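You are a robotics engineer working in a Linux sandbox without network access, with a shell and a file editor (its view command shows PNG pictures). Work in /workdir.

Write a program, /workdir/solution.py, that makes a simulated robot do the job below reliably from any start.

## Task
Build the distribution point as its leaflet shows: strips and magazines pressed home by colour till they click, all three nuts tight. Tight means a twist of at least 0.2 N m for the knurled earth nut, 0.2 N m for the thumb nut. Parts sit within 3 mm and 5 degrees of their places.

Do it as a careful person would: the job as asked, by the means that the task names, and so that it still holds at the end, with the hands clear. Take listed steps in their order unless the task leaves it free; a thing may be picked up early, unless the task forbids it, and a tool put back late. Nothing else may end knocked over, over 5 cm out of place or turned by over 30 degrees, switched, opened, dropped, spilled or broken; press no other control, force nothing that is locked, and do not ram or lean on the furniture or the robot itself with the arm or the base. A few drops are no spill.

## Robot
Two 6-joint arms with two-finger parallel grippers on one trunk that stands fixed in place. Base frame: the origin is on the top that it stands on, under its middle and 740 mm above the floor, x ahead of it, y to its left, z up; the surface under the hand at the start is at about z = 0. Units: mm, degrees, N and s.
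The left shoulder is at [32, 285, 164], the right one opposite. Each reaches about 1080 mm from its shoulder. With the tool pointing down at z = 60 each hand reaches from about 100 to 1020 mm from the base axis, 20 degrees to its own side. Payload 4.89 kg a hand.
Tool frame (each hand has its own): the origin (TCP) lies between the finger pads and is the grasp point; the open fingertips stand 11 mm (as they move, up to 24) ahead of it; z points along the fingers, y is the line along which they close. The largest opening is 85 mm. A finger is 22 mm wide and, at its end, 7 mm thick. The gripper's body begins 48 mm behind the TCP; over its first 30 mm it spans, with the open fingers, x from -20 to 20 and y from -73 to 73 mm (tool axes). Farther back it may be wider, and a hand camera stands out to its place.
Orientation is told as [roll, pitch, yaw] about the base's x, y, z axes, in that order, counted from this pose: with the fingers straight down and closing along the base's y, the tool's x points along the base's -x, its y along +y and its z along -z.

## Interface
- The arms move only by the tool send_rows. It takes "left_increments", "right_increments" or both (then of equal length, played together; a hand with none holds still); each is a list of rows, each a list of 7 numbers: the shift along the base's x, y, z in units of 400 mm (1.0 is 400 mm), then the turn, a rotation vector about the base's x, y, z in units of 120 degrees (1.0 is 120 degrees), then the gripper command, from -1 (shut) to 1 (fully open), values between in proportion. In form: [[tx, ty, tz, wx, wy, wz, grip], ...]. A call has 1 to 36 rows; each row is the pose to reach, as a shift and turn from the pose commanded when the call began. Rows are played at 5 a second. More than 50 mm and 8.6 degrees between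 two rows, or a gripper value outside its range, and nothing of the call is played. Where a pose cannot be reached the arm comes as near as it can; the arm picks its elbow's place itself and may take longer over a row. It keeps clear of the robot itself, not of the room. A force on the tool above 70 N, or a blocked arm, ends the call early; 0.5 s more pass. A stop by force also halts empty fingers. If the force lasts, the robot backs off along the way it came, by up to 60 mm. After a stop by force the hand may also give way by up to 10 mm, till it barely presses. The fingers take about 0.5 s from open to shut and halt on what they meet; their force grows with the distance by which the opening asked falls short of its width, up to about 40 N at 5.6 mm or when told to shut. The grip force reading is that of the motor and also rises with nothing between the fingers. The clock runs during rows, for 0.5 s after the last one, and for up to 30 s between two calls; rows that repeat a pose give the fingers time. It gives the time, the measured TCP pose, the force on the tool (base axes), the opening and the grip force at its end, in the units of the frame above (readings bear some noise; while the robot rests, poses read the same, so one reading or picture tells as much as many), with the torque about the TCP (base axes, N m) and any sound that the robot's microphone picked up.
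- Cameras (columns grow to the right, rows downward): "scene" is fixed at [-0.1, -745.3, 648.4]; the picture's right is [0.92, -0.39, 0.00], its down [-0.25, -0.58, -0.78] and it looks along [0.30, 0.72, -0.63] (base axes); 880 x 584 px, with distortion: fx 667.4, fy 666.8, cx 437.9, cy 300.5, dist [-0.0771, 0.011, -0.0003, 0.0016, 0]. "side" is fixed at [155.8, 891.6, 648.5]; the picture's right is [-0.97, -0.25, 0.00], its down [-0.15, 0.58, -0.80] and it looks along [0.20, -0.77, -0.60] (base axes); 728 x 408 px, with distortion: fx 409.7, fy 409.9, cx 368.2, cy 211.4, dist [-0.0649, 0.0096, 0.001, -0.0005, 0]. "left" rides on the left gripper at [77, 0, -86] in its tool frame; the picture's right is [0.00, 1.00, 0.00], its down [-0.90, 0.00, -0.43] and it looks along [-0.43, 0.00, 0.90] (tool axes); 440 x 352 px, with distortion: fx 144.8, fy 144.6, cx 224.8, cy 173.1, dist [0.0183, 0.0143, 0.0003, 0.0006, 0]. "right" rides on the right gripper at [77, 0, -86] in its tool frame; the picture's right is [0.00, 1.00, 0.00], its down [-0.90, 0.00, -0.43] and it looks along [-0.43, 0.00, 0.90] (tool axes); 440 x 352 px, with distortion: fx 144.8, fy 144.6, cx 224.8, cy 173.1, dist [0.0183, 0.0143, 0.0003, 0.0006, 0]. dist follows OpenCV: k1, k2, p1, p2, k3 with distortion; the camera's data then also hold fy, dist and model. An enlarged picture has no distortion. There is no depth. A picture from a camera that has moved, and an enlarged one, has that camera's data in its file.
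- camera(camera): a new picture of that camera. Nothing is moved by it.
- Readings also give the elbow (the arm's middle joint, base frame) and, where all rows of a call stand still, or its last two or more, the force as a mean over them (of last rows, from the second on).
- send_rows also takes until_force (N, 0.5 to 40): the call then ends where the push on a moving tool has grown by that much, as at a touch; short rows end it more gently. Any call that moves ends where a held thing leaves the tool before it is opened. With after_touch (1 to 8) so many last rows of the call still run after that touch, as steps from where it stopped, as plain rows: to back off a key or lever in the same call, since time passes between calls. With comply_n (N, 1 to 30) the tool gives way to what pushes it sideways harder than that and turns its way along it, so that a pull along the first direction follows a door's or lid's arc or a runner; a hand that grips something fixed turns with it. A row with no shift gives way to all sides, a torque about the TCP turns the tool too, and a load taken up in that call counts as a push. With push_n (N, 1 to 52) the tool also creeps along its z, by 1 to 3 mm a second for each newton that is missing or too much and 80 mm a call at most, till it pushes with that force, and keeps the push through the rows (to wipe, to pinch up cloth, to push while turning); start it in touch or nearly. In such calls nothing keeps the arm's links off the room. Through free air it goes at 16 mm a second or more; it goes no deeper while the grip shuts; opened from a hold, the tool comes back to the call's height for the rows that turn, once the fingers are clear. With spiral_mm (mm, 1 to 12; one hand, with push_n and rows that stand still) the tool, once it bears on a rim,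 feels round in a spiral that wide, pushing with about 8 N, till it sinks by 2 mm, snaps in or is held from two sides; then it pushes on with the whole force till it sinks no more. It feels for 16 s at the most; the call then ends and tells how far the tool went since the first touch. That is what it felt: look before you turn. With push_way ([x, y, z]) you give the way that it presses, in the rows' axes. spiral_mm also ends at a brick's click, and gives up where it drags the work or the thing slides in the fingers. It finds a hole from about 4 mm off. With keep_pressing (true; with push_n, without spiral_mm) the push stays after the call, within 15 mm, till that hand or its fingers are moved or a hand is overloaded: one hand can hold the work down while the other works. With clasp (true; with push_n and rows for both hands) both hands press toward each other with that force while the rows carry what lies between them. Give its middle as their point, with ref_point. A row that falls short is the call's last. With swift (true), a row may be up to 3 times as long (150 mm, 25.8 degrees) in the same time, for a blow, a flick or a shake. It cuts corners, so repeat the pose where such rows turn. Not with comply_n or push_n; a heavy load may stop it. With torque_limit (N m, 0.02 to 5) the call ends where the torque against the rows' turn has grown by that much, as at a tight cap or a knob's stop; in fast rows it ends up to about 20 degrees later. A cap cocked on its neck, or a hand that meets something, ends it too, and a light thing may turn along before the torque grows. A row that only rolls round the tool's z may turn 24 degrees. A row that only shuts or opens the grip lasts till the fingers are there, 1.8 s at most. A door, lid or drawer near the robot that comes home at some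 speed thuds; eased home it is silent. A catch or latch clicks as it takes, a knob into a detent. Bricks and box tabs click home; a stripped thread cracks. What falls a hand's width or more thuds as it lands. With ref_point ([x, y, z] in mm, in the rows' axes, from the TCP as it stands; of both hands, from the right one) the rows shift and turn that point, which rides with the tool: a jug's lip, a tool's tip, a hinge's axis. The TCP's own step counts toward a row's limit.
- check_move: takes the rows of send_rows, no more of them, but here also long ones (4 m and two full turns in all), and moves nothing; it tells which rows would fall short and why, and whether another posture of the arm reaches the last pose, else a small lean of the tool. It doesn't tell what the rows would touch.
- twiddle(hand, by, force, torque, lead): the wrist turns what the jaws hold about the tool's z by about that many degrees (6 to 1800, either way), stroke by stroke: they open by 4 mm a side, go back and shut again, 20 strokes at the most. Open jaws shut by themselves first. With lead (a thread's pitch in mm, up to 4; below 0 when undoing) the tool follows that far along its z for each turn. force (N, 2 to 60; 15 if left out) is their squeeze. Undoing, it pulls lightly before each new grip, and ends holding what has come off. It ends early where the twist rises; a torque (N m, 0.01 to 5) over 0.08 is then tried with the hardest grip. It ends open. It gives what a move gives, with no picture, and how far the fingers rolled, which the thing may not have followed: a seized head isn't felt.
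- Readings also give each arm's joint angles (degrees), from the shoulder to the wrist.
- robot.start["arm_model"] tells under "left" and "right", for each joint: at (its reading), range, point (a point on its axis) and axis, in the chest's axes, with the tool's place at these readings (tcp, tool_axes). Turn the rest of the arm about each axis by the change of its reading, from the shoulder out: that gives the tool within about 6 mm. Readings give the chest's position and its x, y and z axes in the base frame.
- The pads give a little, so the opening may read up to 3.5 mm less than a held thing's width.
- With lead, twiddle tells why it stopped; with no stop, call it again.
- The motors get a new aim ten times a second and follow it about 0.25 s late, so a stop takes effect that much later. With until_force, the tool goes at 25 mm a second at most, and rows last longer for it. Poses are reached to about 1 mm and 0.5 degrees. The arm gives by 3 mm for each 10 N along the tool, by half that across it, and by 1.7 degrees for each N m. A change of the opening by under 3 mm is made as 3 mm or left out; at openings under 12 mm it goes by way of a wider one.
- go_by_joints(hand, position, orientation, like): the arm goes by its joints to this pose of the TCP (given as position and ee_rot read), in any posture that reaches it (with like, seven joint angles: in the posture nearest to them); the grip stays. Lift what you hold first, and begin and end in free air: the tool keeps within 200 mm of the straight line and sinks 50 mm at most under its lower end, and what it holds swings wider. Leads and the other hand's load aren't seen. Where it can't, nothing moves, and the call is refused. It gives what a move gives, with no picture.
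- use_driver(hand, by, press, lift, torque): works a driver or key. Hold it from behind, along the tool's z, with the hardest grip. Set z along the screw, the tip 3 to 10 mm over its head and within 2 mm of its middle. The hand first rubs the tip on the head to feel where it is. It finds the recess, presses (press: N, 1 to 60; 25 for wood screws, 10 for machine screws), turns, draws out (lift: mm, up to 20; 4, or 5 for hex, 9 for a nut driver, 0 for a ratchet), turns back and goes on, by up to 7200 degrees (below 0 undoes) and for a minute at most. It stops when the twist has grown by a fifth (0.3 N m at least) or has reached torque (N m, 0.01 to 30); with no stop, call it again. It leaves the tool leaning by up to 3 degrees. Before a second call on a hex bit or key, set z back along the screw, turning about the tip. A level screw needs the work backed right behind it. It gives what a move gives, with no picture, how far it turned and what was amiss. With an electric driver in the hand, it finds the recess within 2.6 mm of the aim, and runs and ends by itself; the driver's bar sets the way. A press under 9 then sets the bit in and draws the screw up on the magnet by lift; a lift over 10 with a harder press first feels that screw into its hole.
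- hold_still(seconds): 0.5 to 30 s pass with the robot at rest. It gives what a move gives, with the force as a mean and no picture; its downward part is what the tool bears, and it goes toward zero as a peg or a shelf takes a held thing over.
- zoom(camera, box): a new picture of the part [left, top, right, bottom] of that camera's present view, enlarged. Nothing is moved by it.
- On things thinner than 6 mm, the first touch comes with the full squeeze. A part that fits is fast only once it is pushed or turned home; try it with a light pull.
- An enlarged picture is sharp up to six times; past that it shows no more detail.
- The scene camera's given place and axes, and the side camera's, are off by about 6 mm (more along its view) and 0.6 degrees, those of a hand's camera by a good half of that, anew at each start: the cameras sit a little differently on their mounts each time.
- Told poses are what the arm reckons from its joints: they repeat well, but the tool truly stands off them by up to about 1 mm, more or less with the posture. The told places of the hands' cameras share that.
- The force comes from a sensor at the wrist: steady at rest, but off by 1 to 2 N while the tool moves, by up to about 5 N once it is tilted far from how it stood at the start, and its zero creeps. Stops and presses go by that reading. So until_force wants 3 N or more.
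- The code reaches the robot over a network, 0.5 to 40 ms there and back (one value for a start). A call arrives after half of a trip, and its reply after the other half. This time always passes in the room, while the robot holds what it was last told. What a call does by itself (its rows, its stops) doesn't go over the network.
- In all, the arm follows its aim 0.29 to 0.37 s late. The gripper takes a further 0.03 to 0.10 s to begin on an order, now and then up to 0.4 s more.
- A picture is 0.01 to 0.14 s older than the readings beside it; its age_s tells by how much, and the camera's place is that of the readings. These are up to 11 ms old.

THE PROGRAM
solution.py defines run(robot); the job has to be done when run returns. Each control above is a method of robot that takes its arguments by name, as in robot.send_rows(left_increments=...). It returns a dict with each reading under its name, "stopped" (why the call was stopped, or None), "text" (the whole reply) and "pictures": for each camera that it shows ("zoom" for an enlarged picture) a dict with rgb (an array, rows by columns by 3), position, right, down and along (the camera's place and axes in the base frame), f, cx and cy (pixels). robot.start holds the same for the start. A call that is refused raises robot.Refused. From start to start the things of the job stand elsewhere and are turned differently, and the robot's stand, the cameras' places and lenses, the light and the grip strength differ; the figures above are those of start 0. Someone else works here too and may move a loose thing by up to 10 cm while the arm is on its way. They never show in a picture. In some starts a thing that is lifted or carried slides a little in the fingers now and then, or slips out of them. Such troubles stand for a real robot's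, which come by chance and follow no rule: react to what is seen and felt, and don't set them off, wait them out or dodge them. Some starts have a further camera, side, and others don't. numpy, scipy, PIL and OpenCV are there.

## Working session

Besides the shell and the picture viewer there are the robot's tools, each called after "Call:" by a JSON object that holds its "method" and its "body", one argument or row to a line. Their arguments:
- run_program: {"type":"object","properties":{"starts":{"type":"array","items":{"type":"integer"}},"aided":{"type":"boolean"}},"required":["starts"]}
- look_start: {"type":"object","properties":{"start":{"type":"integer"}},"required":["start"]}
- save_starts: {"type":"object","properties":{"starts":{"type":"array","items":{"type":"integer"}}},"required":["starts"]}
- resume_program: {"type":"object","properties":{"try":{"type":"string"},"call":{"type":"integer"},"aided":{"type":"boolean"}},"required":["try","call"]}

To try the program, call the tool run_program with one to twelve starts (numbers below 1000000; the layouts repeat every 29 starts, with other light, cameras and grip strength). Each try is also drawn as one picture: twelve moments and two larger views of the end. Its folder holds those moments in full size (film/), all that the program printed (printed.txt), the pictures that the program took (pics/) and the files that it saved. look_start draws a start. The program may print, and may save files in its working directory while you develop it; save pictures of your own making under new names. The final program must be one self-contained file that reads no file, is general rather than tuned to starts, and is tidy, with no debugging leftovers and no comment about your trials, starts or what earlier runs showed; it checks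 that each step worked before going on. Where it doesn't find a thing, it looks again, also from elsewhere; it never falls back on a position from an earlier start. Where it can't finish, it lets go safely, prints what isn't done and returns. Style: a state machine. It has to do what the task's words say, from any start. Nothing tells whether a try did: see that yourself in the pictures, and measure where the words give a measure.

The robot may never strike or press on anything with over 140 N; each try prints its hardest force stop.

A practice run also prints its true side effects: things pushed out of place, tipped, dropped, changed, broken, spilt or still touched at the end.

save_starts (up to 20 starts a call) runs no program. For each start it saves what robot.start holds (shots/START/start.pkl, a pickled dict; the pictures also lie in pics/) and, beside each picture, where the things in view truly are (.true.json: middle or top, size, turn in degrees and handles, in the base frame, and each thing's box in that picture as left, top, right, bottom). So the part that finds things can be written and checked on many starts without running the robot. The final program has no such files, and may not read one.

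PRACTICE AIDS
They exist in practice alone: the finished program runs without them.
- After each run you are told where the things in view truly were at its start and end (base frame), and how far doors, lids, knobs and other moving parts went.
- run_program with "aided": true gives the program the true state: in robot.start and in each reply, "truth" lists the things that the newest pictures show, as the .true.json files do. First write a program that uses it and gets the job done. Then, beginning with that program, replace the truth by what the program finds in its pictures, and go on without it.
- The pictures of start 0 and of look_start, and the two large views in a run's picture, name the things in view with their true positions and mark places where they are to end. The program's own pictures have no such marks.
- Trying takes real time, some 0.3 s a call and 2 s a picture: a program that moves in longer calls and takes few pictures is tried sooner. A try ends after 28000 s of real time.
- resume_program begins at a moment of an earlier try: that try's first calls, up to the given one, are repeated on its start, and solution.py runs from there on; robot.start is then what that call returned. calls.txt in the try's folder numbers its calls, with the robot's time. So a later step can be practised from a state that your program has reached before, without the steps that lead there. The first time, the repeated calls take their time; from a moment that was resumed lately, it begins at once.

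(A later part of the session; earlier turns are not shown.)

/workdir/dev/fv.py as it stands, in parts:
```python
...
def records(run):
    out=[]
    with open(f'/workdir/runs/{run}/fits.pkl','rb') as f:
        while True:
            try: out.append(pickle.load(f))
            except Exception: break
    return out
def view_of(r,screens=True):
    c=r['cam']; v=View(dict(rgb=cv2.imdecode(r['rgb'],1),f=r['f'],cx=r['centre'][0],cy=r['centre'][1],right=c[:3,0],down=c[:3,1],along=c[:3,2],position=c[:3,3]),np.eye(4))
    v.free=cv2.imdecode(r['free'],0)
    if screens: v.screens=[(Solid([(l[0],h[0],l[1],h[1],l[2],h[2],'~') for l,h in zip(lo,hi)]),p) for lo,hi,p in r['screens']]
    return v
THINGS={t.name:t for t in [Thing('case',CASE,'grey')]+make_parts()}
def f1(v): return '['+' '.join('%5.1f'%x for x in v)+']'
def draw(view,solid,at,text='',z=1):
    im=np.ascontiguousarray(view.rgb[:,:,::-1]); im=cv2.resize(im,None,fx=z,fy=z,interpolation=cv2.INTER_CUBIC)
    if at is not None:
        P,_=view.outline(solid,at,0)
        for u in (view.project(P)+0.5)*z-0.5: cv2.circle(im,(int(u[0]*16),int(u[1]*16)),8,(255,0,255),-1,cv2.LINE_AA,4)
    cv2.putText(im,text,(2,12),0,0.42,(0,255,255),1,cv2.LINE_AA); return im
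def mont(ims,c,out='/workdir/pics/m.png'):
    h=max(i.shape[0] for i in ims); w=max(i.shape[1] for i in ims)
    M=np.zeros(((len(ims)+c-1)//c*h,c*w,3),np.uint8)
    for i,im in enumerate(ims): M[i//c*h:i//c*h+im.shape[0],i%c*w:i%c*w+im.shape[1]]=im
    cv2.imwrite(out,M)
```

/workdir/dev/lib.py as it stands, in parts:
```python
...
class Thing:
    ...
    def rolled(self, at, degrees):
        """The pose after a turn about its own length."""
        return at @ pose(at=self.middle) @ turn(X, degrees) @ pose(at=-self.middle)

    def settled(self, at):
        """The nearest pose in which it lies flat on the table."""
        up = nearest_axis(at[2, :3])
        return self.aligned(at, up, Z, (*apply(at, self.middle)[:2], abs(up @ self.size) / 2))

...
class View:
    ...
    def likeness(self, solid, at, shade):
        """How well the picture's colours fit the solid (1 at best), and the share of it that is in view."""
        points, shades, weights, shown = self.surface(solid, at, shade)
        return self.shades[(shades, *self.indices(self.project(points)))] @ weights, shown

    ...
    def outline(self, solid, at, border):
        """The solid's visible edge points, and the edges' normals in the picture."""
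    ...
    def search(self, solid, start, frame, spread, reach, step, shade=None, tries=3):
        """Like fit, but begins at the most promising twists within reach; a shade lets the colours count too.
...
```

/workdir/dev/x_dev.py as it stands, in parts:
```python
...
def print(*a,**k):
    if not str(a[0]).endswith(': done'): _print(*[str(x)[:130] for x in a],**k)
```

```bash
cd /workdir/dev; cat g_job.py
```

```text
# --------------------------------------------------------------------------------------------------- job

TORQUE = 0.3                    # N m, for every nut
PITCH = 1.0                     # of the threads
TOUCH = 6.0                     # a force that tells of a touch
HOME = 2.0                      # how far over its seat a part may read when it is home
PATIENCE = 150                  # states that one part may take before the job is given up


class Job:
    """The state machine: each state is a method that does one step, checks it, and returns the next state."""

    def __init__(self, robot):
        self.robot, self.room = robot, Room(robot)
        self.eyes, self.case = Eyes(robot, self.room), self.room.case
        self.arm, self.part = self.room.arms[0], self.room.parts[0]
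        self.way, self.yaw = None, 0.0          # how the part is gripped, and which way round it goes in
        self.setbacks = collections.Counter()   # with the present part: in all, by arm, and by way
        self.states = 0                         # that it has taken

    def run(self):
        state = self.begin
        while state:
            self.states += 1
            try:
                state = state() if self.states < PATIENCE else self.give_up()
            except (Trouble, self.robot.Refused) as trouble:
                print(f"{self.part.name}: {trouble}")
                self.note_setback()
                state = self.recover

    def note_setback(self):
        self.setbacks["all"] += 1
        if self.way:
            self.setbacks.update([self.arm, self.way[:2], (self.arm, "yaw", self.yaw)])

    # what to do next

    def begin(self):
        """Raises both hands over everything."""
        for arm in self.room.arms:
            arm.slide(shift(z=max(0.0, 420 - arm.at[2, 3])) @ arm.at, FULL_OPENING, step=45)
        return self.choose

    def choose(self):
        """Goes on with the first part that is not done, from where it is."""
        part = next((part for part in self.room.parts if not part.done), None)
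        if part is None:
            return self.finish
        if part is not self.part:
            self.part, self.way, self.setbacks, self.states = part, None, collections.Counter(), 0
        if self.case.pose is None:
            return self.find
        if part.seated:
            return self.check
        if self.arm.part:
            return self.carry if part.can_go_in(self.arm.hold) else self.hand_over if part.kind.snaps else self.put_down
        return self.approach if part.pose is not None else self.find

    def find(self):
        """Looks where the missing thing was last, then over the whole table, then closer and from other sides."""
        missing = self.case if self.case.pose is None else self.part
        rounds = [[((245, y), 480, 0) for y in (-100, -350, 150, 400, -600, -850)]]
        rounds += [[((x, y), 330, yaw)] for y in (-100, -350, 150, -600, 400, -850) for x, yaw in ((120, 90), (420, -90))]
        if missing.last_place is not None:
            self.room.doubt_round(missing.last_place)
            yaws = 135 * (self.setbacks["all"] - 1 + np.arange(3))
            rounds[:0] = [[(missing.last_place, height, yaw)] for height, yaw in zip((300, 240, 240), yaws)]
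        for stations in rounds:
            for spot, height, yaw in stations:
                arm = self.room.sought() and self.visit(spot, height, yaw)
                if arm:
                    self.eyes.scan(arm, missing)
            if missing.pose is not None:
                return self.choose
        print(f"the {missing.name} was not found")
        return self.give_up

    def visit(self, spot, height, yaw):
        """Takes a camera over the spot; gives its arm, or None if neither gets there."""
        for arm, tool in self.room.vantages(spot, height, yaw)[:3]:
            with contextlib.suppress(Trouble):
                self.room.make_way(arm, [tool])
                self.room.travel(arm, tool, None if arm.part else FULL_OPENING)
                if not arm.calibrated:
                    self.eyes.calibrate(arm)
                return arm
        return None

    # picking up

    def grip_pose(self):
        return self.part.pose @ self.way.grip

    def approach(self):
        """Takes a hand over the part and measures it from there."""
        part = self.part
        self.way = self.room.best_pick(part, part.pose, self.arm, self.setbacks)
        if self.way is None:
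            return self.drag
        arm = self.arm = self.way.arm
        tool = self.grip_pose()
        hover = tool @ shift(z=-HOVER)
        self.room.make_way(arm, [tool, hover])
        self.ready_camera(arm)
        self.room.travel(arm, hover, self.way.opening)
        self.eyes.measure_lying(arm, part, 12, faces=part.last_place is not None and part.kind in (BAR, NUT))
        distance, angle = gap(tool, self.grip_pose())
        return self.grip if distance < 7 and angle < 10 else self.approach

    def drag(self):
        """Draws a part that the fingers cannot get round into the open, with the fingertips on its top."""
        part, planned = self.part, self.part.pose
        drag = self.room.best_drag(part, self.setbacks["all"])
        if drag is None:
            part.lose(planned)
            raise Trouble("no way to grip or shift it was found")
        arm, tool, way = drag
        self.arm, hover = arm, shift(z=HOVER) @ tool
        self.room.make_way(arm, [tool, hover, pose(at=way) @ tool])
        self.ready_camera(arm)
        self.room.travel(arm, hover, 0)
        self.eyes.measure_lying(arm, part, 12)
        if np.greater(gap(planned, part.pose), (4, 6)).any():
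            return self.approach
        arm.engaged = True
        arm.slide(shift(z=HOVER / 3) @ tool)
        if not arm.feel((0, 0, -HOVER / 2), TOUCH):
            raise Trouble("the fingertips did not touch it")
        arm.send(arm.line(pose(at=way) @ arm.at, 6), push_n=TOUCH)
        part.pose = pose(at=way) @ part.pose
        self.withdraw(arm, 0)
        self.note_setback()
        self.eyes.measure_lying(arm, part, 12)
        return self.approach

    def ready_camera(self, arm):
        """Calibrates the arm's camera if the survey did not."""
        for park in PARKS:
            if not arm.calibrated:
                self.room.travel(arm, arm.tool_pose(park), FULL_OPENING)
                self.eyes.calibrate(arm)

    def grip(self):
        """Feels down round the part, looks once more, shuts the fingers and lifts it."""
        arm, part = self.arm, self.part
        arm.engaged = True
        arm.slide(self.grip_pose() @ shift(z=-HOVER * 0.6))
        self.reach_in(arm, self.grip_pose())
        self.eyes.measure_lying(arm, part, 4.5)
        arm.send([self.grip_pose()] * 2, until_force=TOUCH)
        flat = part.lies_flat()
        self.take(arm, part.pose)
        if part.is_over(self.case.pose, arm.at @ arm.hold):
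            self.yaw = heading(inv(self.case.pose) @ arm.at @ arm.hold)
            return self.press
        if not flat and arm.feel((0, 0, 30), 3 * TOUCH):
            raise Trouble("it is caught under something")
        arm.slide(shift(z=lift_of(part)) @ arm.at)
        arm.engaged = False
        self.eyes.measure_hold(arm)
        return self.choose

    def reach_in(self, arm, tool):
        if arm.feel(tool[:3, 3] - arm.at[:3, 3], TOUCH):
            raise Trouble("the open fingers met something")
        if gap(arm.at, tool)[0] > 3:
            raise Trouble("the hand did not get to it")

    def take(self, arm, at):
        """Shuts the fingers on the part, which has that pose."""
        hold = self.part.squared(inv(arm.at) @ at)
        arm.set_fingers(0)
        if abs(arm.opening - self.part.width(hold)) > 4:
            raise Trouble(f"the fingers shut to {arm.opening} mm, which is not its width")
        arm.part, arm.hold = self.part, hold
        self.part.pose = None
        self.eyes.learn_hold(arm)

    def hand_over(self):
        """Passes a long part that is not held by its top to the other hand, which takes it a quarter turn nearer to that."""
        giver, part = self.arm, self.part
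        taker, meetings = self.room.other(giver), self.room.meetings(giver)
        if not meetings:
            self.note_setback()
            return self.put_down
        _, given, grip = meetings[self.setbacks["all"] % len(meetings)]
        self.room.make_way(giver, [given])
        self.ready_camera(taker)
        self.room.travel(giver, given)
        self.eyes.measure_hold(giver)
        self.room.travel(taker, giver.at @ giver.hold @ grip @ shift(z=-HOVER), part.width(inv(grip)) + 20)
        taker.engaged = True
        taker.slide(self.eyes.measure_offered(taker) @ grip @ shift(z=-HOVER * 0.6))
        self.reach_in(taker, self.eyes.measure_offered(taker) @ grip)
        self.take(taker, self.eyes.measure_offered(taker))
        self.arm, giver.part = taker, None
        giver.engaged, taker.engaged = True, False
        self.withdraw(giver, 18)
        self.eyes.measure_hold(taker)
        return self.choose

    def put_down(self):
        """Takes the part over a free spot of the table, as nearly upright as its hold allows, to be gripped anew."""
        arm = self.arm
        tool = self.room.best_spot(arm, self.setbacks["all"]) @ inv(arm.hold)
        hover = shift(z=lift_of(self.part)) @ tool
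        self.room.make_way(arm, [tool, hover])
        self.room.travel(arm, hover)
        return self.let_go

    def let_go(self):
        """Lowers the part till it touches, and opens the fingers."""
        arm, part = self.arm, self.part
        arm.engaged = True
        arm.feel((0, 0, -apply(arm.at @ arm.hold, part.hull[:, :3])[:, 2].min() - 12), TOUCH)
        arm.part, part.pose = None, part.settled(arm.at @ arm.hold)
        self.withdraw(arm, 10)
        return self.choose

    def withdraw(self, arm, extra):
        """Opens the fingers by so much more and draws the empty hand back."""
        if extra:
            arm.set_fingers(arm.opening + extra)
        arm.feel(-arm.at[:3, 2] * HOVER * 0.5, 2 * TOUCH)
        arm.slide(arm.at @ shift(z=-HOVER * 0.5))
        arm.engaged = False

    # fitting

    def seat_pose(self):
        """The tool's pose with the held part at its seat."""
        return self.case.pose @ self.part.seat @ turn(Z, self.yaw) @ inv(self.arm.hold)

    def height(self):
        """How far over its seat the held part is."""
        return self.arm.at[2, 3] - self.seat_pose()[2, 3]

    def carry(self):
        """Takes the part high over its seat, and measures the case and the hold from there."""
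        arm, part = self.arm, self.part
        options = self.room.seat_options(arm, part, arm.hold)
        if not options or self.setbacks[arm] % 4 == 3:
            self.note_setback()
            return self.put_down
        self.yaw = max((merit - 4 * self.setbacks[arm, "yaw", yaw], yaw) for merit, yaw in options)[1]
        tool = self.seat_pose()
        hover = self.room.hover_over(arm, tool, part, arm.hold)[0]
        self.room.make_way(arm, [tool, hover])
        self.room.travel(arm, hover)
        self.eyes.measure_lying(arm, self.case, 9)
        self.eyes.measure_hold(arm)
        distance, angle = gap(tool, self.seat_pose())
        return self.line_up if distance < 7 and angle < 5 else self.carry

    def line_up(self):
        """Lowers the part till it hangs just over the case, and lines it up there by sight."""
        arm, over = self.arm, shift(z=self.part.kind.entry + GAUGE)
        if np.linalg.norm((arm.at - self.seat_pose())[:2, 3]) > 20:
            self.room.travel(arm, over @ self.seat_pose())
        arm.engaged = True
        arm.slide(shift(z=max(0.0, self.height() - over[2, 3]) / 2) @ over @ self.seat_pose())
        arm.slide(over @ self.seat_pose())
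        for _ in range(4):
            self.eyes.measure_hold(arm)
            self.eyes.measure_seat(arm)
            distance, angle = gap(arm.at, over @ self.seat_pose())
            arm.slide(over @ self.seat_pose())
            if distance < 1.0 and angle < 0.7:
                return self.press
        raise Trouble("it could not be lined up")

    def press(self):
        """Feels the part down into its seat, and presses it home."""
        arm, kind = self.arm, self.part.kind
        sounds = self.sink(TOUCH)
        if self.height() > kind.inside:
            sounds += self.sink(2 * TOUCH)
        if self.height() > kind.inside:
            sounds += arm.send([arm.at] * 2, push_n=10, spiral_mm=3)["text"]
        if self.height() > kind.inside:
            raise Trouble(f"it stays {self.height():.1f} mm over its seat")
        if kind is NUT:
            return self.tighten
        sounds += self.sink(kind.push)
        if kind.snaps and "snap" not in sounds:
            sounds += self.sink(kind.push + 6)
        if self.height() > HOME or kind.snaps and "snap" not in sounds and not arm.feel((0, 0, 5), TOUCH, 1):
            raise Trouble(f"it did not go home, and is {self.height():.1f} mm over its seat")
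        return self.release

    def sink(self, force):
        """Lowers the part till it meets the force; gives the reply's text, which tells of sounds."""
        self.arm.feel((0, 0, -self.height() - 4 - 0.35 * force), force)
        return self.arm.reply["text"]

    def tighten(self):
        """Runs the nut down its thread till the twist reaches the torque."""
        arm, part = self.arm, self.part
        held_at, hold = arm.at @ arm.hold, inv(part.grip(Z))
        self.yaw = heading(inv(self.case.pose) @ arm.at @ hold)
        start = pose(self.case.pose[:3, :3], held_at[:3, 3]) @ turn(Z, self.yaw) @ inv(hold)
        if np.greater(gap(arm.at, start), (1.5, 2.0)).any():
            arm.set_fingers(arm.opening + 12)
            arm.swing(start)
        arm.part, arm.hold, part.seated = None, hold, True
        stopped = arm.twiddle(by=1080, force=15, torque=TORQUE, lead=PITCH)["stopped"]
        while not stopped and self.height() > -5:
            arm.swing(shift(z=arm.at[2, 3] - start[2, 3]) @ start)
            stopped = arm.twiddle(by=1080, force=15, torque=TORQUE, lead=PITCH)["stopped"]
        part.tight = "torque asked" in (stopped or "")
        if not part.tight:
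            raise Trouble(f"it did not get tight: {stopped or 'it turns on and on'}")
        self.withdraw(arm, 0)
        return self.check

    def release(self):
        arm, part = self.arm, self.part
        arm.part, part.seated = None, True
        self.withdraw(arm, 3.4 if part.kind is MAGAZINE else 8)
        return self.check

    def check(self):
        """Looks whether the part sits at its seat now that the hand has let go."""
        arm, part = self.arm, self.part
        if np.linalg.norm((arm.at - self.case.pose @ part.seat)[:3, 3]) > 220:
            arm = self.visit((self.case.pose @ part.seat)[:2, 3], 200, 0) or arm
        self.eyes.measure_lying(arm, self.case, 9)
        seat, at = self.case.pose @ part.seat, self.eyes.measure_seated(arm, part)
        if at is None:
            part.seated = False
            part.lose(seat)
            raise Trouble("it is not at its seat")
        distance, angle = gap(seat, at)
        if distance > 2.8 or angle > 4 or part.kind is NUT and not part.tight:
            part.seated, part.pose = False, at
            raise Trouble(f"it sits {distance:.1f} mm and {angle:.1f} degrees off its seat")
        part.done = True
        self.case.take_in(part)
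        print(f"{part.name}: done")
        return self.choose

    # ending

    def recover(self):
        """Finds out what the hands hold, and takes them back into free air."""
        reply = self.robot.hold_still(seconds=0.5)
        for arm in self.room.arms:
            arm.read(reply)
            arm.at = arm.measured
            if arm.part and arm.opening < arm.part.width(arm.hold) - 6:
                arm.part.lose(arm.at @ arm.hold)
                arm.part = None
        for arm in self.room.arms:
            if arm.engaged and not arm.part:
                self.withdraw(arm, 8 if arm.grip == -1 else 0)
            elif arm.engaged and arm.feel((0, 0, 40), 2 * TOUCH):
                return self.release
            arm.engaged = False
        return self.choose

    def give_up(self):
        """Sets down what is held, and tells what is not done."""
        print("not done:", ", ".join(part.name for part in self.room.parts if not part.done))
        self.states = 0
        for step in (self.recover, self.put_down, self.let_go):
            with contextlib.suppress(Trouble, self.robot.Refused):
                if step == self.recover or self.arm.part:
                    step()
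        return self.finish

    def finish(self):
        """Takes the hands clear."""
        for arm in self.room.arms:
            with contextlib.suppress(Trouble, self.robot.Refused):
                if arm.at[2, 3] < 250:
                    self.room.travel(arm, arm.tool_pose(PARKS[0]))


def run(robot):
    Job(robot).run()
```

```bash
cd /workdir/dev; cat x_dev.py x_run.py sl.py ed.py mkrun.py; cat ../layouts.txt | head -40
```

```text
# ---- development wrapper (not part of the final program)
import pickle, time, os, traceback, sys
class Logged:
    def __init__(s,robot): s._r=robot; s.start=robot.start; s.Refused=robot.Refused; s._f=open('log.txt','w'); s._n=0; s.t=0
    def note(s,txt): s._f.write('## '+txt+'\n'); s._f.flush()
    def __getattr__(s,name):
        def call(**kw):
            t=time.time(); s._n+=1
            try: r=getattr(s._r,name)(**kw)
            except s.Refused as e: s.note(f'REFUSED {s._n} {name} {e}'); raise
            s.t=r.get('time_s',s.t)
            if name=='zoom': return r
            args={k:(f"{len(v)}r {np.round(np.array(v[-1])*([400]*3+[120]*3+[1]),1).tolist()}" if k.endswith('increments') else v) for k,v in kw.items()}
            side='left' if ('left_increments' in kw or kw.get('hand')=='left') else 'right'
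            other='right' if side=='left' else 'left'
            lines=[l for l in r['text'].split('\n') if not l.startswith(('chest',other+'_',side+'_elbow',side+' joints allow'))]
            s._f.write(f"#{s._n} {side[0].upper()} {name} {args} -> "+'; '.join(lines).replace(side+'_','')[:900]+'\n'); s._f.flush()
            return r
        return call
def f1(v): return '['+' '.join('%.1f'%x for x in v)+']'
def overlay(view,solid,at,name,text,guess=None):
    im=np.ascontiguousarray(view.rgb[:,:,::-1])
    if at is not None:
        P,_=view.outline(solid,at,0)
        for u in view.project(P): cv2.circle(im,(int(u[0]*16),int(u[1]*16)),10,(255,0,255),-1,cv2.LINE_AA,4)
    cv2.putText(im,text,(2,12),0,0.42,(0,255,255),1,cv2.LINE_AA)
    cv2.imwrite(f'ov/{name}.jpg',im,[1,88])
def develop(robot,patience=None,stop_after=None,drops=None,skip=(),force_drag=(),drag_only=(),along=None,limit=1e9):
    global PATIENCE,best_match
    if patience: PATIENCE=patience
    os.makedirs('ov',exist_ok=True); log=Logged(robot); job=Job(log); depth=[0]; k=[0]; tries={}
    def name_of(solid):
        for t in job.room.things:
            if solid is t.solid: return t.name
            if solid is t.sketch: return t.name+'~'
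        return next((a.part.name+'*' for a in job.room.arms if a.part and a.looks is solid),'pads')
    dump=open('fits.pkl','wb')
    def record(view,solid,caller,kind,start,frame,args,at,q,t,shade):
        name=name_of(solid); tw=to_twist(inv(frame)@at@inv(start)@frame); k[0]+=1
        like,shown=view.likeness(solid,at,shade) if shade else (0,0)
        log.note(f'  see {log._n}_{k[0]} {caller} {name} q={q:.2f} like={like:.2f}/{shown:.1f} d={f1(tw)} at={f1(at[:3,3])} yaw={heading(at):.1f} up={f1(at[2,:3])} px={view.scale(at[:3,3]):.1f} cpu={time.process_time()-t:.1f}')
        overlay(view,solid,at,f'{log._n:04d}_{k[0]}',f'{k[0]} #{log._n} {caller} {name} {q:.2f}')
        pickle.dump(dict(n=log._n,k=k[0],caller=caller,kind=kind,name=name,start=start,frame=frame,args=args,at=at,q=q,cam=view.pose,f=view.f,centre=view.centre,
            rgb=cv2.imencode('.png',view.rgb)[1],free=cv2.imencode('.png',view.free)[1],screens=[(s.all_low,s.all_high,p) for s,p in view.screens],tool=job.arm.at,side=job.arm.side,
            done=[p.name for p in job.room.parts if p.done and p.seated]),dump); dump.flush()
    def wrapv(kind):
        f=getattr(View,kind)
        def g(view,solid,start,frame,*a,**kw):
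            depth[0]+=1; t=time.process_time()
            try: at,q=f(view,solid,start,frame,*a,**kw)
            finally: depth[0]-=1
            if depth[0]==0:
                caller=sys._getframe(1).f_code.co_name
                if caller=='measure': caller=sys._getframe(2).f_code.co_name
                if name_of(solid)[-1]=='*':
                    best=tries.setdefault(log._n,[]); best.append(q)
                    if len(best)>1 and q<max(best[:-1])+0.03: return at,q
                record(view,solid,caller,kind,start,frame,a,at,q,t,a[3] if kind=='search' and len(a)>3 else None)
            return at,q
        setattr(View,kind,g)
    wrapv('search'); wrapv('fit'); bm=best_match
    def best_match(view,thing,solid,trials,*a):
        depth[0]+=1; t=time.process_time()
        try: q,at=bm(view,thing,solid,trials,*a)
        finally: depth[0]-=1
        caller=sys._getframe(1).f_code.co_name
        if caller!='identify' or q>0.55 or thing.last_place is not None and thing.pose is None: record(view,solid,caller,'match',trials[0][1],trials[0][2],(trials,*a),at,q,t,thing.halo)
        return q,at
    dice=np.random.default_rng(int(abs(robot.start['left_position'][0]*1000+robot.start['right_position'][1]*10))); dropped=set()
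    for p in job.room.parts: p.done=p.name in skip
    def drop():
        arm,part,room=job.arm,job.part,job.room; dropped.add(part.name); mode=drops(part,dice)
        if not mode: return
        for _ in range(200):
            if mode=='case':
                spot=(job.case.pose@part.seat)[:2,3]*0.5+job.case.pose[:2,3]*0.5+dice.uniform(-55,55,2)*(0.5 if part.kind is COVER else 1)
                tool=on_table(*spot,dice.uniform(0,360))@shift(z=POST_TOP+24)@inv(arm.hold)
            else:
                tool=shift(*dice.uniform(-120,120,2),dice.uniform(30,70))@pose(at=arm.at[:3,3])@turn(Z,dice.uniform(0,360))@turn((X,Y)[dice.integers(2) if not part.kind.snaps and part.kind is not BAR else 0],dice.uniform(50,85))@TOOL_DOWN
                if np.linalg.norm((tool-job.case.pose)[:2,3])<190 or tool[0,3]>470: continue
            if room.spare(arm,tool,60,part,arm.hold)>2 and room.best_park(arm,[tool])[1]>2:
                room.make_way(arm,[tool]); room.travel(arm,tool); arm.set_fingers(70); arm.send([arm.at]*3); arm.set_fingers(0); raise Trouble('TEST DROP '+mode)
    began=[None,0]; dragged=set(); visit=job.visit
    job.visit=lambda *a:None if log.t-began[1]>limit else visit(*a)
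    if along:
        grips=Thing.grips
        def some(t,up):
            if t.name not in along or up[2]<=0: return grips(t,up)
            return [(0,t.grip(np.array(up),yaw,s*along[t.name])) for yaw in (0,180) for s in (1,-1)]
        Thing.grips=some
    def wraps(name):
        f=getattr(job,name)
        def g():
            a=job.arm; hold=f' hold={f1(to_twist(a.hold@job.way.grip))}' if a.part and job.way and job.way.arm is a else f' HOLD={f1(to_twist(a.hold))}' if a.part else ''
            log.note(f'STATE {name} {job.part.name} {a.side} t={log.t:.0f} call={log._n} way={job.way and (job.way.number,round(job.way.opening))}{hold}')
            if stop_after and name=='choose' and job.room.parts[stop_after-1].done: return job.finish
            if began[0] is not job.part: began[:]=job.part,log.t
            if log.t-began[1]>limit and name in('approach','find','drag'): return job.give_up
            if name=='approach' and job.part.name in (*force_drag,*drag_only) and job.part.name not in dragged: dragged.add(job.part.name); return job.drag
            if name=='approach' and job.part.name in drag_only and job.setbacks['all']: job.part.done=True; return job.choose
            try:
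                if drops and name in('carry','hand_over') and job.part.name not in dropped: drop()
                r=f()
            except (Trouble,robot.Refused) as e: log.note(f'TROUBLE in {name}: {e}'); print(f'[t={log.t:.0f} call={log._n} {name}]',end=' '); raise
            if name in('press','tighten'): log.note(f'  height {job.height():.2f}')
            if name=='find': log.note('FOUND '+'; '.join(f'{t.name} {f1(apply(t.pose,t.middle))} {t.score:.2f}' for t in job.room.things if t.pose is not None and (t is job.part or log.t<100 or t is job.case))+' MISSING '+str([t.name for t in job.room.sought() if t.pose is None]))
            if (drops or force_drag) and name=='give_up': job.part.done=True; job.arm.part=None; return job.choose
            return r
        setattr(job,name,g)
    for name in 'begin choose find approach drag grip hand_over put_down let_go carry line_up press tighten release check recover give_up finish'.split(): wraps(name)
    sink=job.sink
    def sink2(force):
        r=sink(force); log.note(f'  sink {force} -> height {job.height():.2f} side {f1((job.arm.at-job.seat_pose())[:2,3])} {"SNAP" if "snap" in r else ""}'); return r
    job.sink=sink2
    try: job.run()
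    except Exception: traceback.print_exc(file=sys.stdout)
    print('end t',log.t,'calls',log._n)
_print=print
def print(*a,**k):
    if not str(a[0]).endswith(': done'): _print(*[str(x)[:130] for x in a],**k)
def run(robot):
    key=[round(v) for v in robot.start["left_position"]]
    if np.allclose(key,[534, 172, 382],atol=2): return develop(robot,patience=40,limit=300,skip=('second grommet', 'orange magazine', 'cover', 'first thumb nut', 'second thumb nut'),force_drag=('earth bar','first grommet','green strip','green magazine'),drag_only=('earth nut',),along={'green strip':45,'orange strip':30,'blue magazine':42})
    if np.allclose(key,[560, 34, 342],atol=2): return develop(robot,patience=45,limit=380,skip=('green strip', 'orange strip', 'blue strip', 'green magazine', 'orange magazine', 'blue magazine', 'cover', 'first thumb nut', 'second thumb nut'),drops=lambda p,d:'case')
    if np.allclose(key,[528, 192, 357],atol=2): return develop(robot,patience=45,limit=330,skip=('earth bar', 'earth nut', 'first grommet', 'second grommet', 'blue strip', 'blue magazine', 'cover', 'first thumb nut', 'second thumb nut'),drops=lambda p,d:'case')
    if np.allclose(key,[383, -64, 309],atol=2): return develop(robot,patience=45,limit=380,skip=('earth bar', 'earth nut', 'first grommet', 'second grommet', 'green strip', 'orange strip', 'blue strip', 'green magazine', 'orange magazine', 'blue magazine'),drops=lambda p,d:'case' if p.name!='second thumb nut' else 'table')
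    develop(robot,patience=60)
import sys,re,glob
# sl.py run [from to] [all]   : notes only, or everything with 'all'
f=glob.glob(f'/workdir/runs/{sys.argv[1]}/log.txt')[0]
a=int(sys.argv[2]) if len(sys.argv)>2 else 0; b=int(sys.argv[3]) if len(sys.argv)>3 else 10**9; full=len(sys.argv)>4; n=0
for e in open(f).read().split('\n'):
    m=re.match(r'#(\d+)',e) or re.search(r'see (\d+)_',e) or re.search(r'call=(\d+)',e)
    if m: n=int(m.group(1))
    if not a<=n<=b or not e or (not full and not e.startswith('##')) or 'STATE choose' in e: continue
    for x,y in [("_increments",""),("the force on the tool changed by as much as was asked","FORCE"),("the commanded pose now lies on the row's line, as far along as the tool got",""),("the commanded pose is now the measured one","=meas"),("send_rows ",""),("position: ","p"),("ee_rot: ","r"),("mean force: ","mF"),("finger_force: ","ff"),("force: ","F"),("moment: ","M"),("width: ","w"),("time_s: ","t"),("'",""),(", ",","),(".0,",","),(".0]","]"),("stopped in row","STOP"),("## ",""),("-0.0 ","0 "),("-0.0]","0]"),("-0.0,","0,"),(" 0.0 "," 0 "),("[0.0 ","[0 "),("measure_","")]: e=e.replace(x,y)
    if full and sys.argv[4]!='j': e=re.sub(r'joint angles: \[[^\]]*\];?','',e); e=re.sub(r'; F\[[^\]]*\]; mF','; mF',e)
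    print(e.strip())
def sub(f,a,b,n=1):
    s=open(f).read(); assert s.count(a)>=1,(f,a); assert n!=1 or s.count(a)==1,(f,a,s.count(a)); open(f,'w').write(s.replace(a,b))
def between(f,a,b,new):
    s=open(f).read(); i=s.index(a); j=s.index(b,i+1) if b else len(s); open(f,'w').write(s[:i]+new+s[j:])
# mkrun.py : writes x_run.py from CONFIG {start: 'kwargs'}
import pickle
def write(config,default='patience=60'):
    s='def run(robot):\n    key=[round(v) for v in robot.start["left_position"]]\n'
    for n,kw in config.items():
        p=pickle.load(open(f'/workdir/shots/{n}/start.pkl','rb'))['left_position']
        s+=f'    if np.allclose(key,{[round(v) for v in p]},atol=2): return develop(robot,{kw})\n'
    open('/workdir/dev/x_run.py','w').write(s+f'    develop(robot,{default})\n')
==  0 ['scene', 'side', 'left', 'right'] [530, 187, 380] [513, -282, 272] 144.8 (352, 440, 3) [  -0. -745.  648.] 667.4 (584, 880, 3)
    magazine (201,-259 y9)(250,-378 y160 T90)(295,-198 y12); grommet (413,-28 y-111)(428,-139 y-69); cover (280,391 y147); case (280,115 y-90); leaflet (588,117 y-90); bar (351,-311 y-60); nut (445,23 y-93); strip (124,-95 y31 T90)(254,-92 y-90)(329,-95 y-98); nut (420,85 y-108)(445,139 y150)
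==  1 ['scene', 'side', 'left', 'right'] [583, 175, 293] [653, -282, 292] 144.8 (352, 440, 3) [ 478. -832.  684.] 609.7 (584, 880, 3)
    magazine (227,-261 y10)(377,-294 y-5)(387,-437 y-150 T90); grommet (133,36 y124)(496,-134 y-36); cover (283,363 y-141); case (312,66 y-96); leaflet (631,94 y-90); bar (419,-240 y23); nut (474,-55 y70); strip (155,-186 y169 T90)(261,-141 y-98)(419,-138 y-78); nut (470,42 y-123)(472,213 y-125)
==  2 ['scene', 'side', 'left', 'right'] [545, 135, 284] [553, -494, 286] 144.8 (352, 440, 3) [ 376. -576. 1013.] 620.6 (584, 880, 3)
    magazine (198,-212 y-3)(300,-388 y-12 T90)(328,-290 y2); grommet (487,-21 y75)(568,-286 y8); cover (306,380 y23); case (304,94 y-103); leaflet (626,65 y-90); bar (431,-392 y-28); nut (339,-73 y-101); strip (229,-119 y93 T90)(315,-185 y-101)(401,-182 y-101); nut (489,167 y-28)(490,48 y-179)
==  3 ['scene', 'side', 'left', 'right'] [388, -20, 374] [470, -447, 363] 144.8 (352, 440, 3) [298. 623. 813.] 745.3 (584, 880, 3)
    magazine (236,-449 y22 T90)(316,-368 y-2)(449,-369 y157 T90); grommet (235,-176 y70)(493,-132 y-124); cover (236,231 y156); case (330,-35 y-90); leaflet (626,-35 y-90); bar (205,-338 y124); nut (389,-205 y71); strip (136,-146 y-179 T90)(317,-257 y-102)(441,-261 y-6 T90); nut (461,65 y56)(468,-63 y123)
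==  4 ['scene', 'side', 'left', 'right'] [466, 94, 367] [509, -394, 335] 144.8 (352, 440, 3) [  21.   85. 1168.] 690.1 (584, 880, 3)
    magazine (301,-299 y6)(317,-235 y7)(419,-393 y-80 T90); grommet (355,-147 y-11)(455,-249 y-153); cover (359,358 y-117); case (319,78 y-94); leaflet (629,64 y-91); bar (178,-295 y-147); nut (477,-75 y62); strip (119,-62 y91 T90)(229,-111 y21 T90)(416,-131 y-75); nut (473,148 y-105)(491,-2 y-83)
==  5 ['scene', 'side', 'left', 'right'] [542, 146, 369] [526, -280, 331] 144.8 (352, 440, 3) [149. 884. 677.] 558.3 (584, 880, 3)
    magazine (161,-265 y7)(256,-188 y2)(308,-370 y-108 T90); grommet (375,-312 y-163)(404,-59 y-71); cover (284,390 y66); case (260,115 y-92); leaflet (578,84 y-91); bar (403,-154 y-63); nut (399,13 y74); strip (151,-90 y-177 T90)(256,-85 y-79)(344,-107 y-88); nut (400,193 y-130)(407,109 y107)
==  6 ['scene', 'side', 'left', 'right'] [561, -20, 312] [480, -396, 306] 144.8 (352, 440, 3) [ -341. -1040.   883.] 745.3 (584, 880, 3)
    magazine (269,-467 y175 T90)(301,-402 y10)(318,-334 y3); grommet (494,-353 y-150)(553,-359 y-180); cover (332,253 y179); case (321,-44 y-92); leaflet (625,6 y-92); bar (75,-71 y43); nut (470,-78 y-106); strip (149,-179 y-94)(344,-230 y-97)(399,-242 y-100); nut (338,109 y-2)(477,8 y-47)
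==  7 ['scene', 'side', 'left', 'right'] [612, 55, 283] [653, -282, 283] 144.8 (352, 440, 3) [381. 785. 750.] 660.8 (584, 880, 3)
    magazine (245,-333 y14)(285,-445 y-70 T90)(407,-274 y31); grommet (152,2 y70)(473,125 y-116); cover (274,382 y-174); case (330,65 y-90); leaflet (631,73 y-89); bar (126,-261 y-167); nut (477,-49 y87); strip (165,-158 y90 T90)(275,-180 y141 T90)(444,-113 y164 T90); nut (477,187 y-153)(481,62 y76)
==  8 ['scene', 'side', 'left', 'right'] [536, 164, 357] [569, -370, 274] 144.8 (352, 440, 3) [ -92.  315. 1453.] 745.3 (584, 880, 3)
    magazine (208,-323 y0 T90)(285,-257 y13)(424,-413 y13 T90); grommet (85,-42 y122)(528,-258 y-42); cover (295,373 y-89); case (281,104 y59); leaflet (626,65 y-90); bar (411,-272 y143); nut (463,-40 y-101); strip (243,-141 y-85)(294,-151 y-81)(414,-146 y2 T90); nut (484,146 y-47)(485,55 y101)
==  9 ['scene', 'side', 'left', 'right'] [625, 176, 299] [588, -258, 283] 144.8 (352, 440, 3) [-332. -743. 1595.] 745.3 (584, 880, 3)
    magazine (273,-278 y0)(311,-433 y84 T90)(384,-326 y0); grommet (475,-42 y-6)(479,-334 y-37); cover (358,356 y136); case (323,86 y-91); leaflet (619,70 y-89); bar (472,20 y46); nut (470,-109 y-133); strip (217,-107 y141 T90)(311,-138 y-97)(366,-122 y-79); nut (457,169 y-116)(477,88 y86)
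==  10 ['scene', 'side', 'left', 'right'] [502, 250, 350] [632, -234, 307] 144.8 (352, 440, 3) [ 71. 867. 664.] 562.4 (584, 880, 3)
    magazine (244,-353 y-47 T90)(262,-187 y4)(279,-232 y0); grommet (379,-51 y155)(432,-176 y151); cover (323,402 y-127); case (216,117 y160); leaflet (576,115 y-90); bar (412,-128 y-165); nut (409,68 y14); strip (144,-118 y-112)(275,-89 y-93)(329,-91 y-83); nut (407,-5 y-170)(444,201 y68)
?? 11 {'name': 'white kit box right lid wing', 'centre': [258.0, -920.0, 1.0], 'handles': [[275.0, -907.0, 1.0]], 'moves': 'turns', 'axis': [0.0, -1.0, 0.0], 'pivot': [238.0, -923.0, 1.0], 'now': 0.0, 'shut_open': [90.0, 0.0]}
?? 11 {'name': 'white kit box right lid wing', 'centre': [258.0, -920.0, 1.0], 'handles': [[275.0, -907.0, 1.0]], 'moves': 'turns', 'axis': [0.0, -1.0, 0.0], 'pivot': [238.0, -923.0, 1.0], 'now': 0.0, 'shut_open': [90.0, 0.0], 'box': [454, 384, 517, 431]}
?? 11 {'name': 'white kit box right lid wing', 'centre': [258.0, -920.0, 1.0], 'handles': [[275.0, -907.0, 1.0]], 'moves': 'turns', 'axis': [0.0, -1.0, 0.0], 'pivot': [238.0, -923.0, 1.0], 'now': 0.0, 'shut_open': [90.0, 0.0]}
?? 11 {'name': 'white kit box right lid wing', 'centre': [258.0, -920.0, 1.0], 'handles': [[275.0, -907.0, 1.0]], 'moves': 'turns', 'axis': [0.0, -1.0, 0.0], 'pivot': [238.0, -923.0, 1.0], 'now': 0.0, 'shut_open': [90.0, 0.0], 'box': [150, 102, 211, 119]}
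==  11 ['scene', 'side', 'left', 'right'] [560, -32, 339] [320, -794, 380] 144.8 (352, 440, 3) [376. 616. 695.] 691.5 (584, 880, 3)
    magazine (194,-574 y-12)(236,-352 y94 T90)(289,-481 y152 T90); grommet (148,-293 y-156)(485,-470 y-55); cover (350,139 y-148); case (319,-135 y-88); leaflet (629,-203 y-90); bar (403,-493 y-2); nut (492,-302 y-140); strip (171,-196 y99 T90)(308,-342 y-89)(397,-345 y-35 T90); nut (448,-170 y84)(477,-60 y-53)
==  12 ['scene', 'side', 'left', 'right'] [617, 82, 299] [515, -482, 339] 144.8 (352, 440, 3) [367. 815. 750.] 680.8 (584, 880, 3)
    magazine (306,-455 y-179 T90)(329,-329 y-42)(334,-247 y-2 T90); grommet (401,-159 y-7)(464,-140 y-168); cover (363,333 y65); case (303,59 y-92); leaflet (637,76 y-90); bar (191,-300 y-145); nut (489,-72 y65); strip (212,-159 y141 T90)(306,-136 y-88)(346,-148 y-89); nut (445,-5 y-119)(477,147 y136)
==  13 ['scene', 'side', 'left', 'right'] [525, 198, 322] [496, -261, 344] 144.8 (352, 440, 3) [ -222. -1055.  1387.] 745.3 (584, 880, 3)
    magazine (204,-353 y131 T90)(224,-199 y174 T90)(229,-259 y8); grommet (116,39 y-27)(352,-187 y-39); cover (349,435 y174); case (291,163 y-81); leaflet (585,108 y-91); bar (507,-197 y96); nut (416,-94 y-72); strip (59,-131 y51 T90)(220,-98 y125 T90)(359,-52 y-78); nut (422,-40 y159)(433,221 y-128)
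?? 14 {'name': 'white kit box right lid wing', 'centre': [259.0, -920.0, 1.0], 'handles': [[275.0, -907.0, 1.0]], 'moves': 'turns', 'axis': [0.0, -1.0, 0.0], 'pivot': [238.0, -923.0, 1.0], 'now': 0.0, 'shut_open': [90.0, 0.0], 'box': [226, 561, 275, 610]}
?? 14 {'name': 'white kit box right lid wing', 'centre': [259.0, -920.0, 1.0], 'handles': [[275.0, -907.0, 1.0]], 'moves': 'turns', 'axis': [0.0, -1.0, 0.0], 'pivot': [238.0, -923.0, 1.0], 'now': 0.0, 'shut_open': [90.0, 0.0], 'box': [499, 90, 528, 126]}
?? 14 {'name': 'white kit box right lid wing', 'centre': [259.0, -920.0, 1.0], 'handles': [[275.0, -907.0, 1.0]], 'moves': 'turns', 'axis': [0.0, -1.0, 0.0], 'pivot': [238.0, -923.0, 1.0], 'now': 0.0, 'shut_open': [90.0, 0.0]}
?? 14 {'name': 'white kit box right lid wing', 'centre': [259.0, -920.0, 1.0], 'handles': [[275.0, -907.0, 1.0]], 'moves': 'turns', 'axis': [0.0, -1.0, 0.0], 'pivot': [238.0, -923.0, 1.0], 'now': 0.0, 'shut_open': [90.0, 0.0], 'box': [191, 147, 254, 163]}
==  14 ['scene', 'side', 'left', 'right'] [559, -55, 322] [208, -917, 301] 144.8 (352, 440, 3) [ 590. -893. 1072.] 643.0 (584, 880, 3)
    magazine (262,-433 y1)(311,-518 y-23)(407,-638 y174 T90); grommet (280,-597 y-84)(326,-363 y29); cover (188,177 y-90); case (296,-79 y-5); leaflet (628,-133 y-91); bar (532,-543 y20); nut (453,-195 y-65); strip (90,-175 y-98 T90)(259,-267 y-97)(386,-341 y-87); nut (389,-236 y89)(458,-72 y12)
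==  15 ['scene', 'side', 'left', 'right'] [388, 26, 379] [441, -477, 366] 144.8 (352, 440, 3) [  58. -890.  670.] 638.9 (584, 880, 3)
    magazine (359,-492 y-63 T90)(386,-341 y2)(413,-389 y-8); grommet (176,-356 y132)(506,-138 y-81); cover (257,271 y-162); case (310,-4 y-105); leaflet (626,-35 y-90); bar (458,-198 y23); nut (468,-142 y97); strip (93,-82 y7 T90)(308,-227 y-93)(364,-249 y-86 T90); nut (470,-72 y15)(481,44 y-87)
```

```bash
cd /workdir/dev; mkdir -p old022; cp [a-g]_*.py x_dev.py old022/; cat fv.py t11.py; python3 sl.py 022_start27 | grep -n -i "orange strip" | head -24 | cut -c1-220
```

```text
# load fits.pkl records as Views
import pickle,sys,numpy as np,cv2
sys.path.insert(0,'/workdir/dev')
from lib import *
def records(run):
    out=[]
    with open(f'/workdir/runs/{run}/fits.pkl','rb') as f:
        while True:
            try: out.append(pickle.load(f))
            except Exception: break
    return out
def view_of(r,screens=True):
    c=r['cam']; v=View(dict(rgb=cv2.imdecode(r['rgb'],1),f=r['f'],cx=r['centre'][0],cy=r['centre'][1],right=c[:3,0],down=c[:3,1],along=c[:3,2],position=c[:3,3]),np.eye(4))
    v.free=cv2.imdecode(r['free'],0)
    if screens: v.screens=[(Solid([(l[0],h[0],l[1],h[1],l[2],h[2],'~') for l,h in zip(lo,hi)]),p) for lo,hi,p in r['screens']]
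    return v
THINGS={t.name:t for t in [Thing('case',CASE,'grey')]+make_parts()}
def f1(v): return '['+' '.join('%5.1f'%x for x in v)+']'
def draw(view,solid,at,text='',z=1):
    im=np.ascontiguousarray(view.rgb[:,:,::-1]); im=cv2.resize(im,None,fx=z,fy=z,interpolation=cv2.INTER_CUBIC)
    if at is not None:
        P,_=view.outline(solid,at,0)
        for u in (view.project(P)+0.5)*z-0.5: cv2.circle(im,(int(u[0]*16),int(u[1]*16)),8,(255,0,255),-1,cv2.LINE_AA,4)
    cv2.putText(im,text,(2,12),0,0.42,(0,255,255),1,cv2.LINE_AA); return im
def mont(ims,c,out='/workdir/pics/m.png'):
    h=max(i.shape[0] for i in ims); w=max(i.shape[1] for i in ims)
    M=np.zeros(((len(ims)+c-1)//c*h,c*w,3),np.uint8)
    for i,im in enumerate(ims): M[i//c*h:i//c*h+im.shape[0],i%c*w:i%c*w+im.shape[1]]=im
    cv2.imwrite(out,M)
from fv import *
import time,sys
rng=np.random.default_rng(0)
for caller,n in (('rummage',10),('identify',60),('measure_lying',40)):
    R=[r for run in sys.argv[1:] for r in records(run) if r['caller']==caller and r['kind']=='match' and r['q']>0.6 and r['name'].strip('~')!='case']
    R=[R[i] for i in rng.permutation(len(R))[:n]]; t=time.process_time(); out=[]
    for r in R:
        th=THINGS[r['name'].strip('~')]; v=view_of(r)
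        q,at=best_match(v,th,th.sketch if r['name'][-1]=='~' else th.solid,*r['args'])
        d=np.linalg.norm(apply(at,th.middle)-apply(r['at'],th.middle)); out.append(q-r['q'])
        if abs(q-r['q'])>0.04 or d>2: print('  ',caller,r['k'],r['name'],round(r['q'],2),'->',round(q,2),'d',round(d,1),f1(r['at'][2,:3]),f1(at[2,:3]))
    print(caller,len(R),'cpu each',(time.process_time()-t)/len(R),'mean dq',np.mean(out))
7:see 14_5 identify orange strip~ q=0.85 like=0.94/1.0 d=[-0.9 -3.3 31.6 179.7 -3.3 -0] at=[115.8 -115.8 31.6] yaw=87.9 up=[0 0 -1] px=2.1 cpu=0.3
33:FOUND case [206.8 111.2 48.5] 0.87; earth bar [40.6 -168.5 6.2] 0.84; earth nut [369.0 -93.3 7.7] 0.83; first grommet [419.0 8.9 9.6] 0.96; second grommet [319.0 -311.3 9.6] 0.97; green strip [224.6 -95.7 15.7] 0.83; 
62:FOUND case [206.8 111.2 48.5] 0.87; earth bar [40.6 -168.5 6.2] 0.84; earth nut [369.0 -93.3 7.7] 0.66; first grommet [420.8 7.7 9.9] 0.94; second grommet [319.0 -311.3 9.6] 0.97; green strip [228.8 102.0 15.6] 0.74; 
113:STATE approach orange strip right t=242 call=181 way=None
114:see 184_84 lying orange strip q=0.62 like=0.84/1.0 d=[3.9 3.2 -0.1 0 0.0 0] at=[112.8 -111.8 31.3] yaw=87.9 up=[0 0 -1] px=2.3 cpu=0.2
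115:STATE grip orange strip right t=246 call=184 way=(150,36)
117:STATE recover orange strip right t=251 call=186 way=(150,36)
118:STATE approach orange strip right t=256 call=189 way=(150,36)
119:see 194_85 lying orange strip q=0.64 like=0.84/1.0 d=[-2.8 1.7 0 -0.1 0.3 0.2] at=[111.0 -114.5 31.4] yaw=88.1 up=[0 0 -1] px=2.3 cpu=0.2
120:STATE grip orange strip left t=267 call=194 way=(150,36)
121:see 197_86 lying orange strip q=0.70 like=0.86/1.0 d=[2.4 0.2 3.8 0.2 0.1 1.8] at=[111.0 -112.2 35.2] yaw=89.9 up=[0 0 -1] px=3.0 cpu=0.1
123:STATE recover orange strip left t=274 call=199 way=(150,36)
124:STATE approach orange strip left t=281 call=203 way=(150,36)
125:see 206_87 lying orange strip q=0.66 like=0.83/1.0 d=[-4.2 5.1 0.1 0 0.3 0.6] at=[105.8 -116.4 31.5] yaw=90.5 up=[0 0 -1] px=2.2 cpu=0.2
126:STATE approach orange strip left t=283 call=206 way=(175,36)
127:see 209_88 lying orange strip q=0.64 like=0.85/1.0 d=[-0.2 0.5 0 0.0 0.3 0] at=[105.3 -116.6 31.4] yaw=90.6 up=[0 0 -1] px=2.3 cpu=0.2
128:STATE grip orange strip left t=284 call=209 way=(175,36)
130:STATE recover orange strip left t=289 call=211 way=(175,36)
131:STATE approach orange strip left t=295 call=214 way=(175,36)
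132:see 219_89 lying orange strip q=0.67 like=0.85/1.0 d=[1.5 1.6 0.1 0 -0.2 -0.2] at=[103.7 -115.3 31.5] yaw=90.3 up=[0 0 -1] px=2.2 cpu=0.2
133:STATE grip orange strip right t=305 call=219 way=(0,36)
134:see 222_90 lying orange strip q=0.77 like=0.87/1.0 d=[0 0.8 4.8 0.1 0.5 -0.4] at=[103.0 -115.1 36.2] yaw=89.9 up=[0 0 -1] px=3.0 cpu=0.2
136:STATE recover orange strip right t=313 call=224 way=(0,36)
137:STATE approach orange strip right t=320 call=228 way=(0,36)
```

```bash
cd /workdir/dev; cat > t13.py <<'E'
from fv import *
R={r['k']:r for r in records('022_start27')}
r=R[5]; v=view_of(r); th=THINGS['orange strip']; ims=[]
for tr in r['args'][0]:
    at,score=v.search(th.sketch,*tr[1:],th.halo,1)
    n=len(v.outline(th.sketch,at,0)[0]); like=v.likeness(th.sketch,at,th.halo)
    print(f1(at[2,:3]),round(score,2),n,np.round(like,2),round(score+0.12*math.log(1+n),3))
    ims.append(draw(v,th.sketch,at,f'{score:.2f}'))
r=R[84]; v=view_of(r)
for roll in (90,270):
    g=th.settled(th.rolled(r['at'],roll))
    at,score=v.search(th.solid,g,*r['args'][0][0][2:],th.halo,3); print(roll,score,f1(at[2,:3]))
    ims.append(draw(v,th.solid,at,f'{score:.2f}'))
mont(ims,3)
E
python3 t13.py
```

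```text
[ -0.0  -0.0   1.0] 0.38 695 [0.48 1.  ] 1.164
[  0.0   1.0  -0.0] 0.69 608 [0.84 1.  ] 1.464
[ -0.0  -1.0  -0.0] 0.59 449 [0.61 1.  ] 1.326
[ -0.0   0.0  -1.0] 0.85 443 [0.94 1.  ] 1.578
90 0.5336955962949741 [ -0.0  -1.0  -0.0]
270 0.8248499969007466 [  0.0   1.0   0.0]
```

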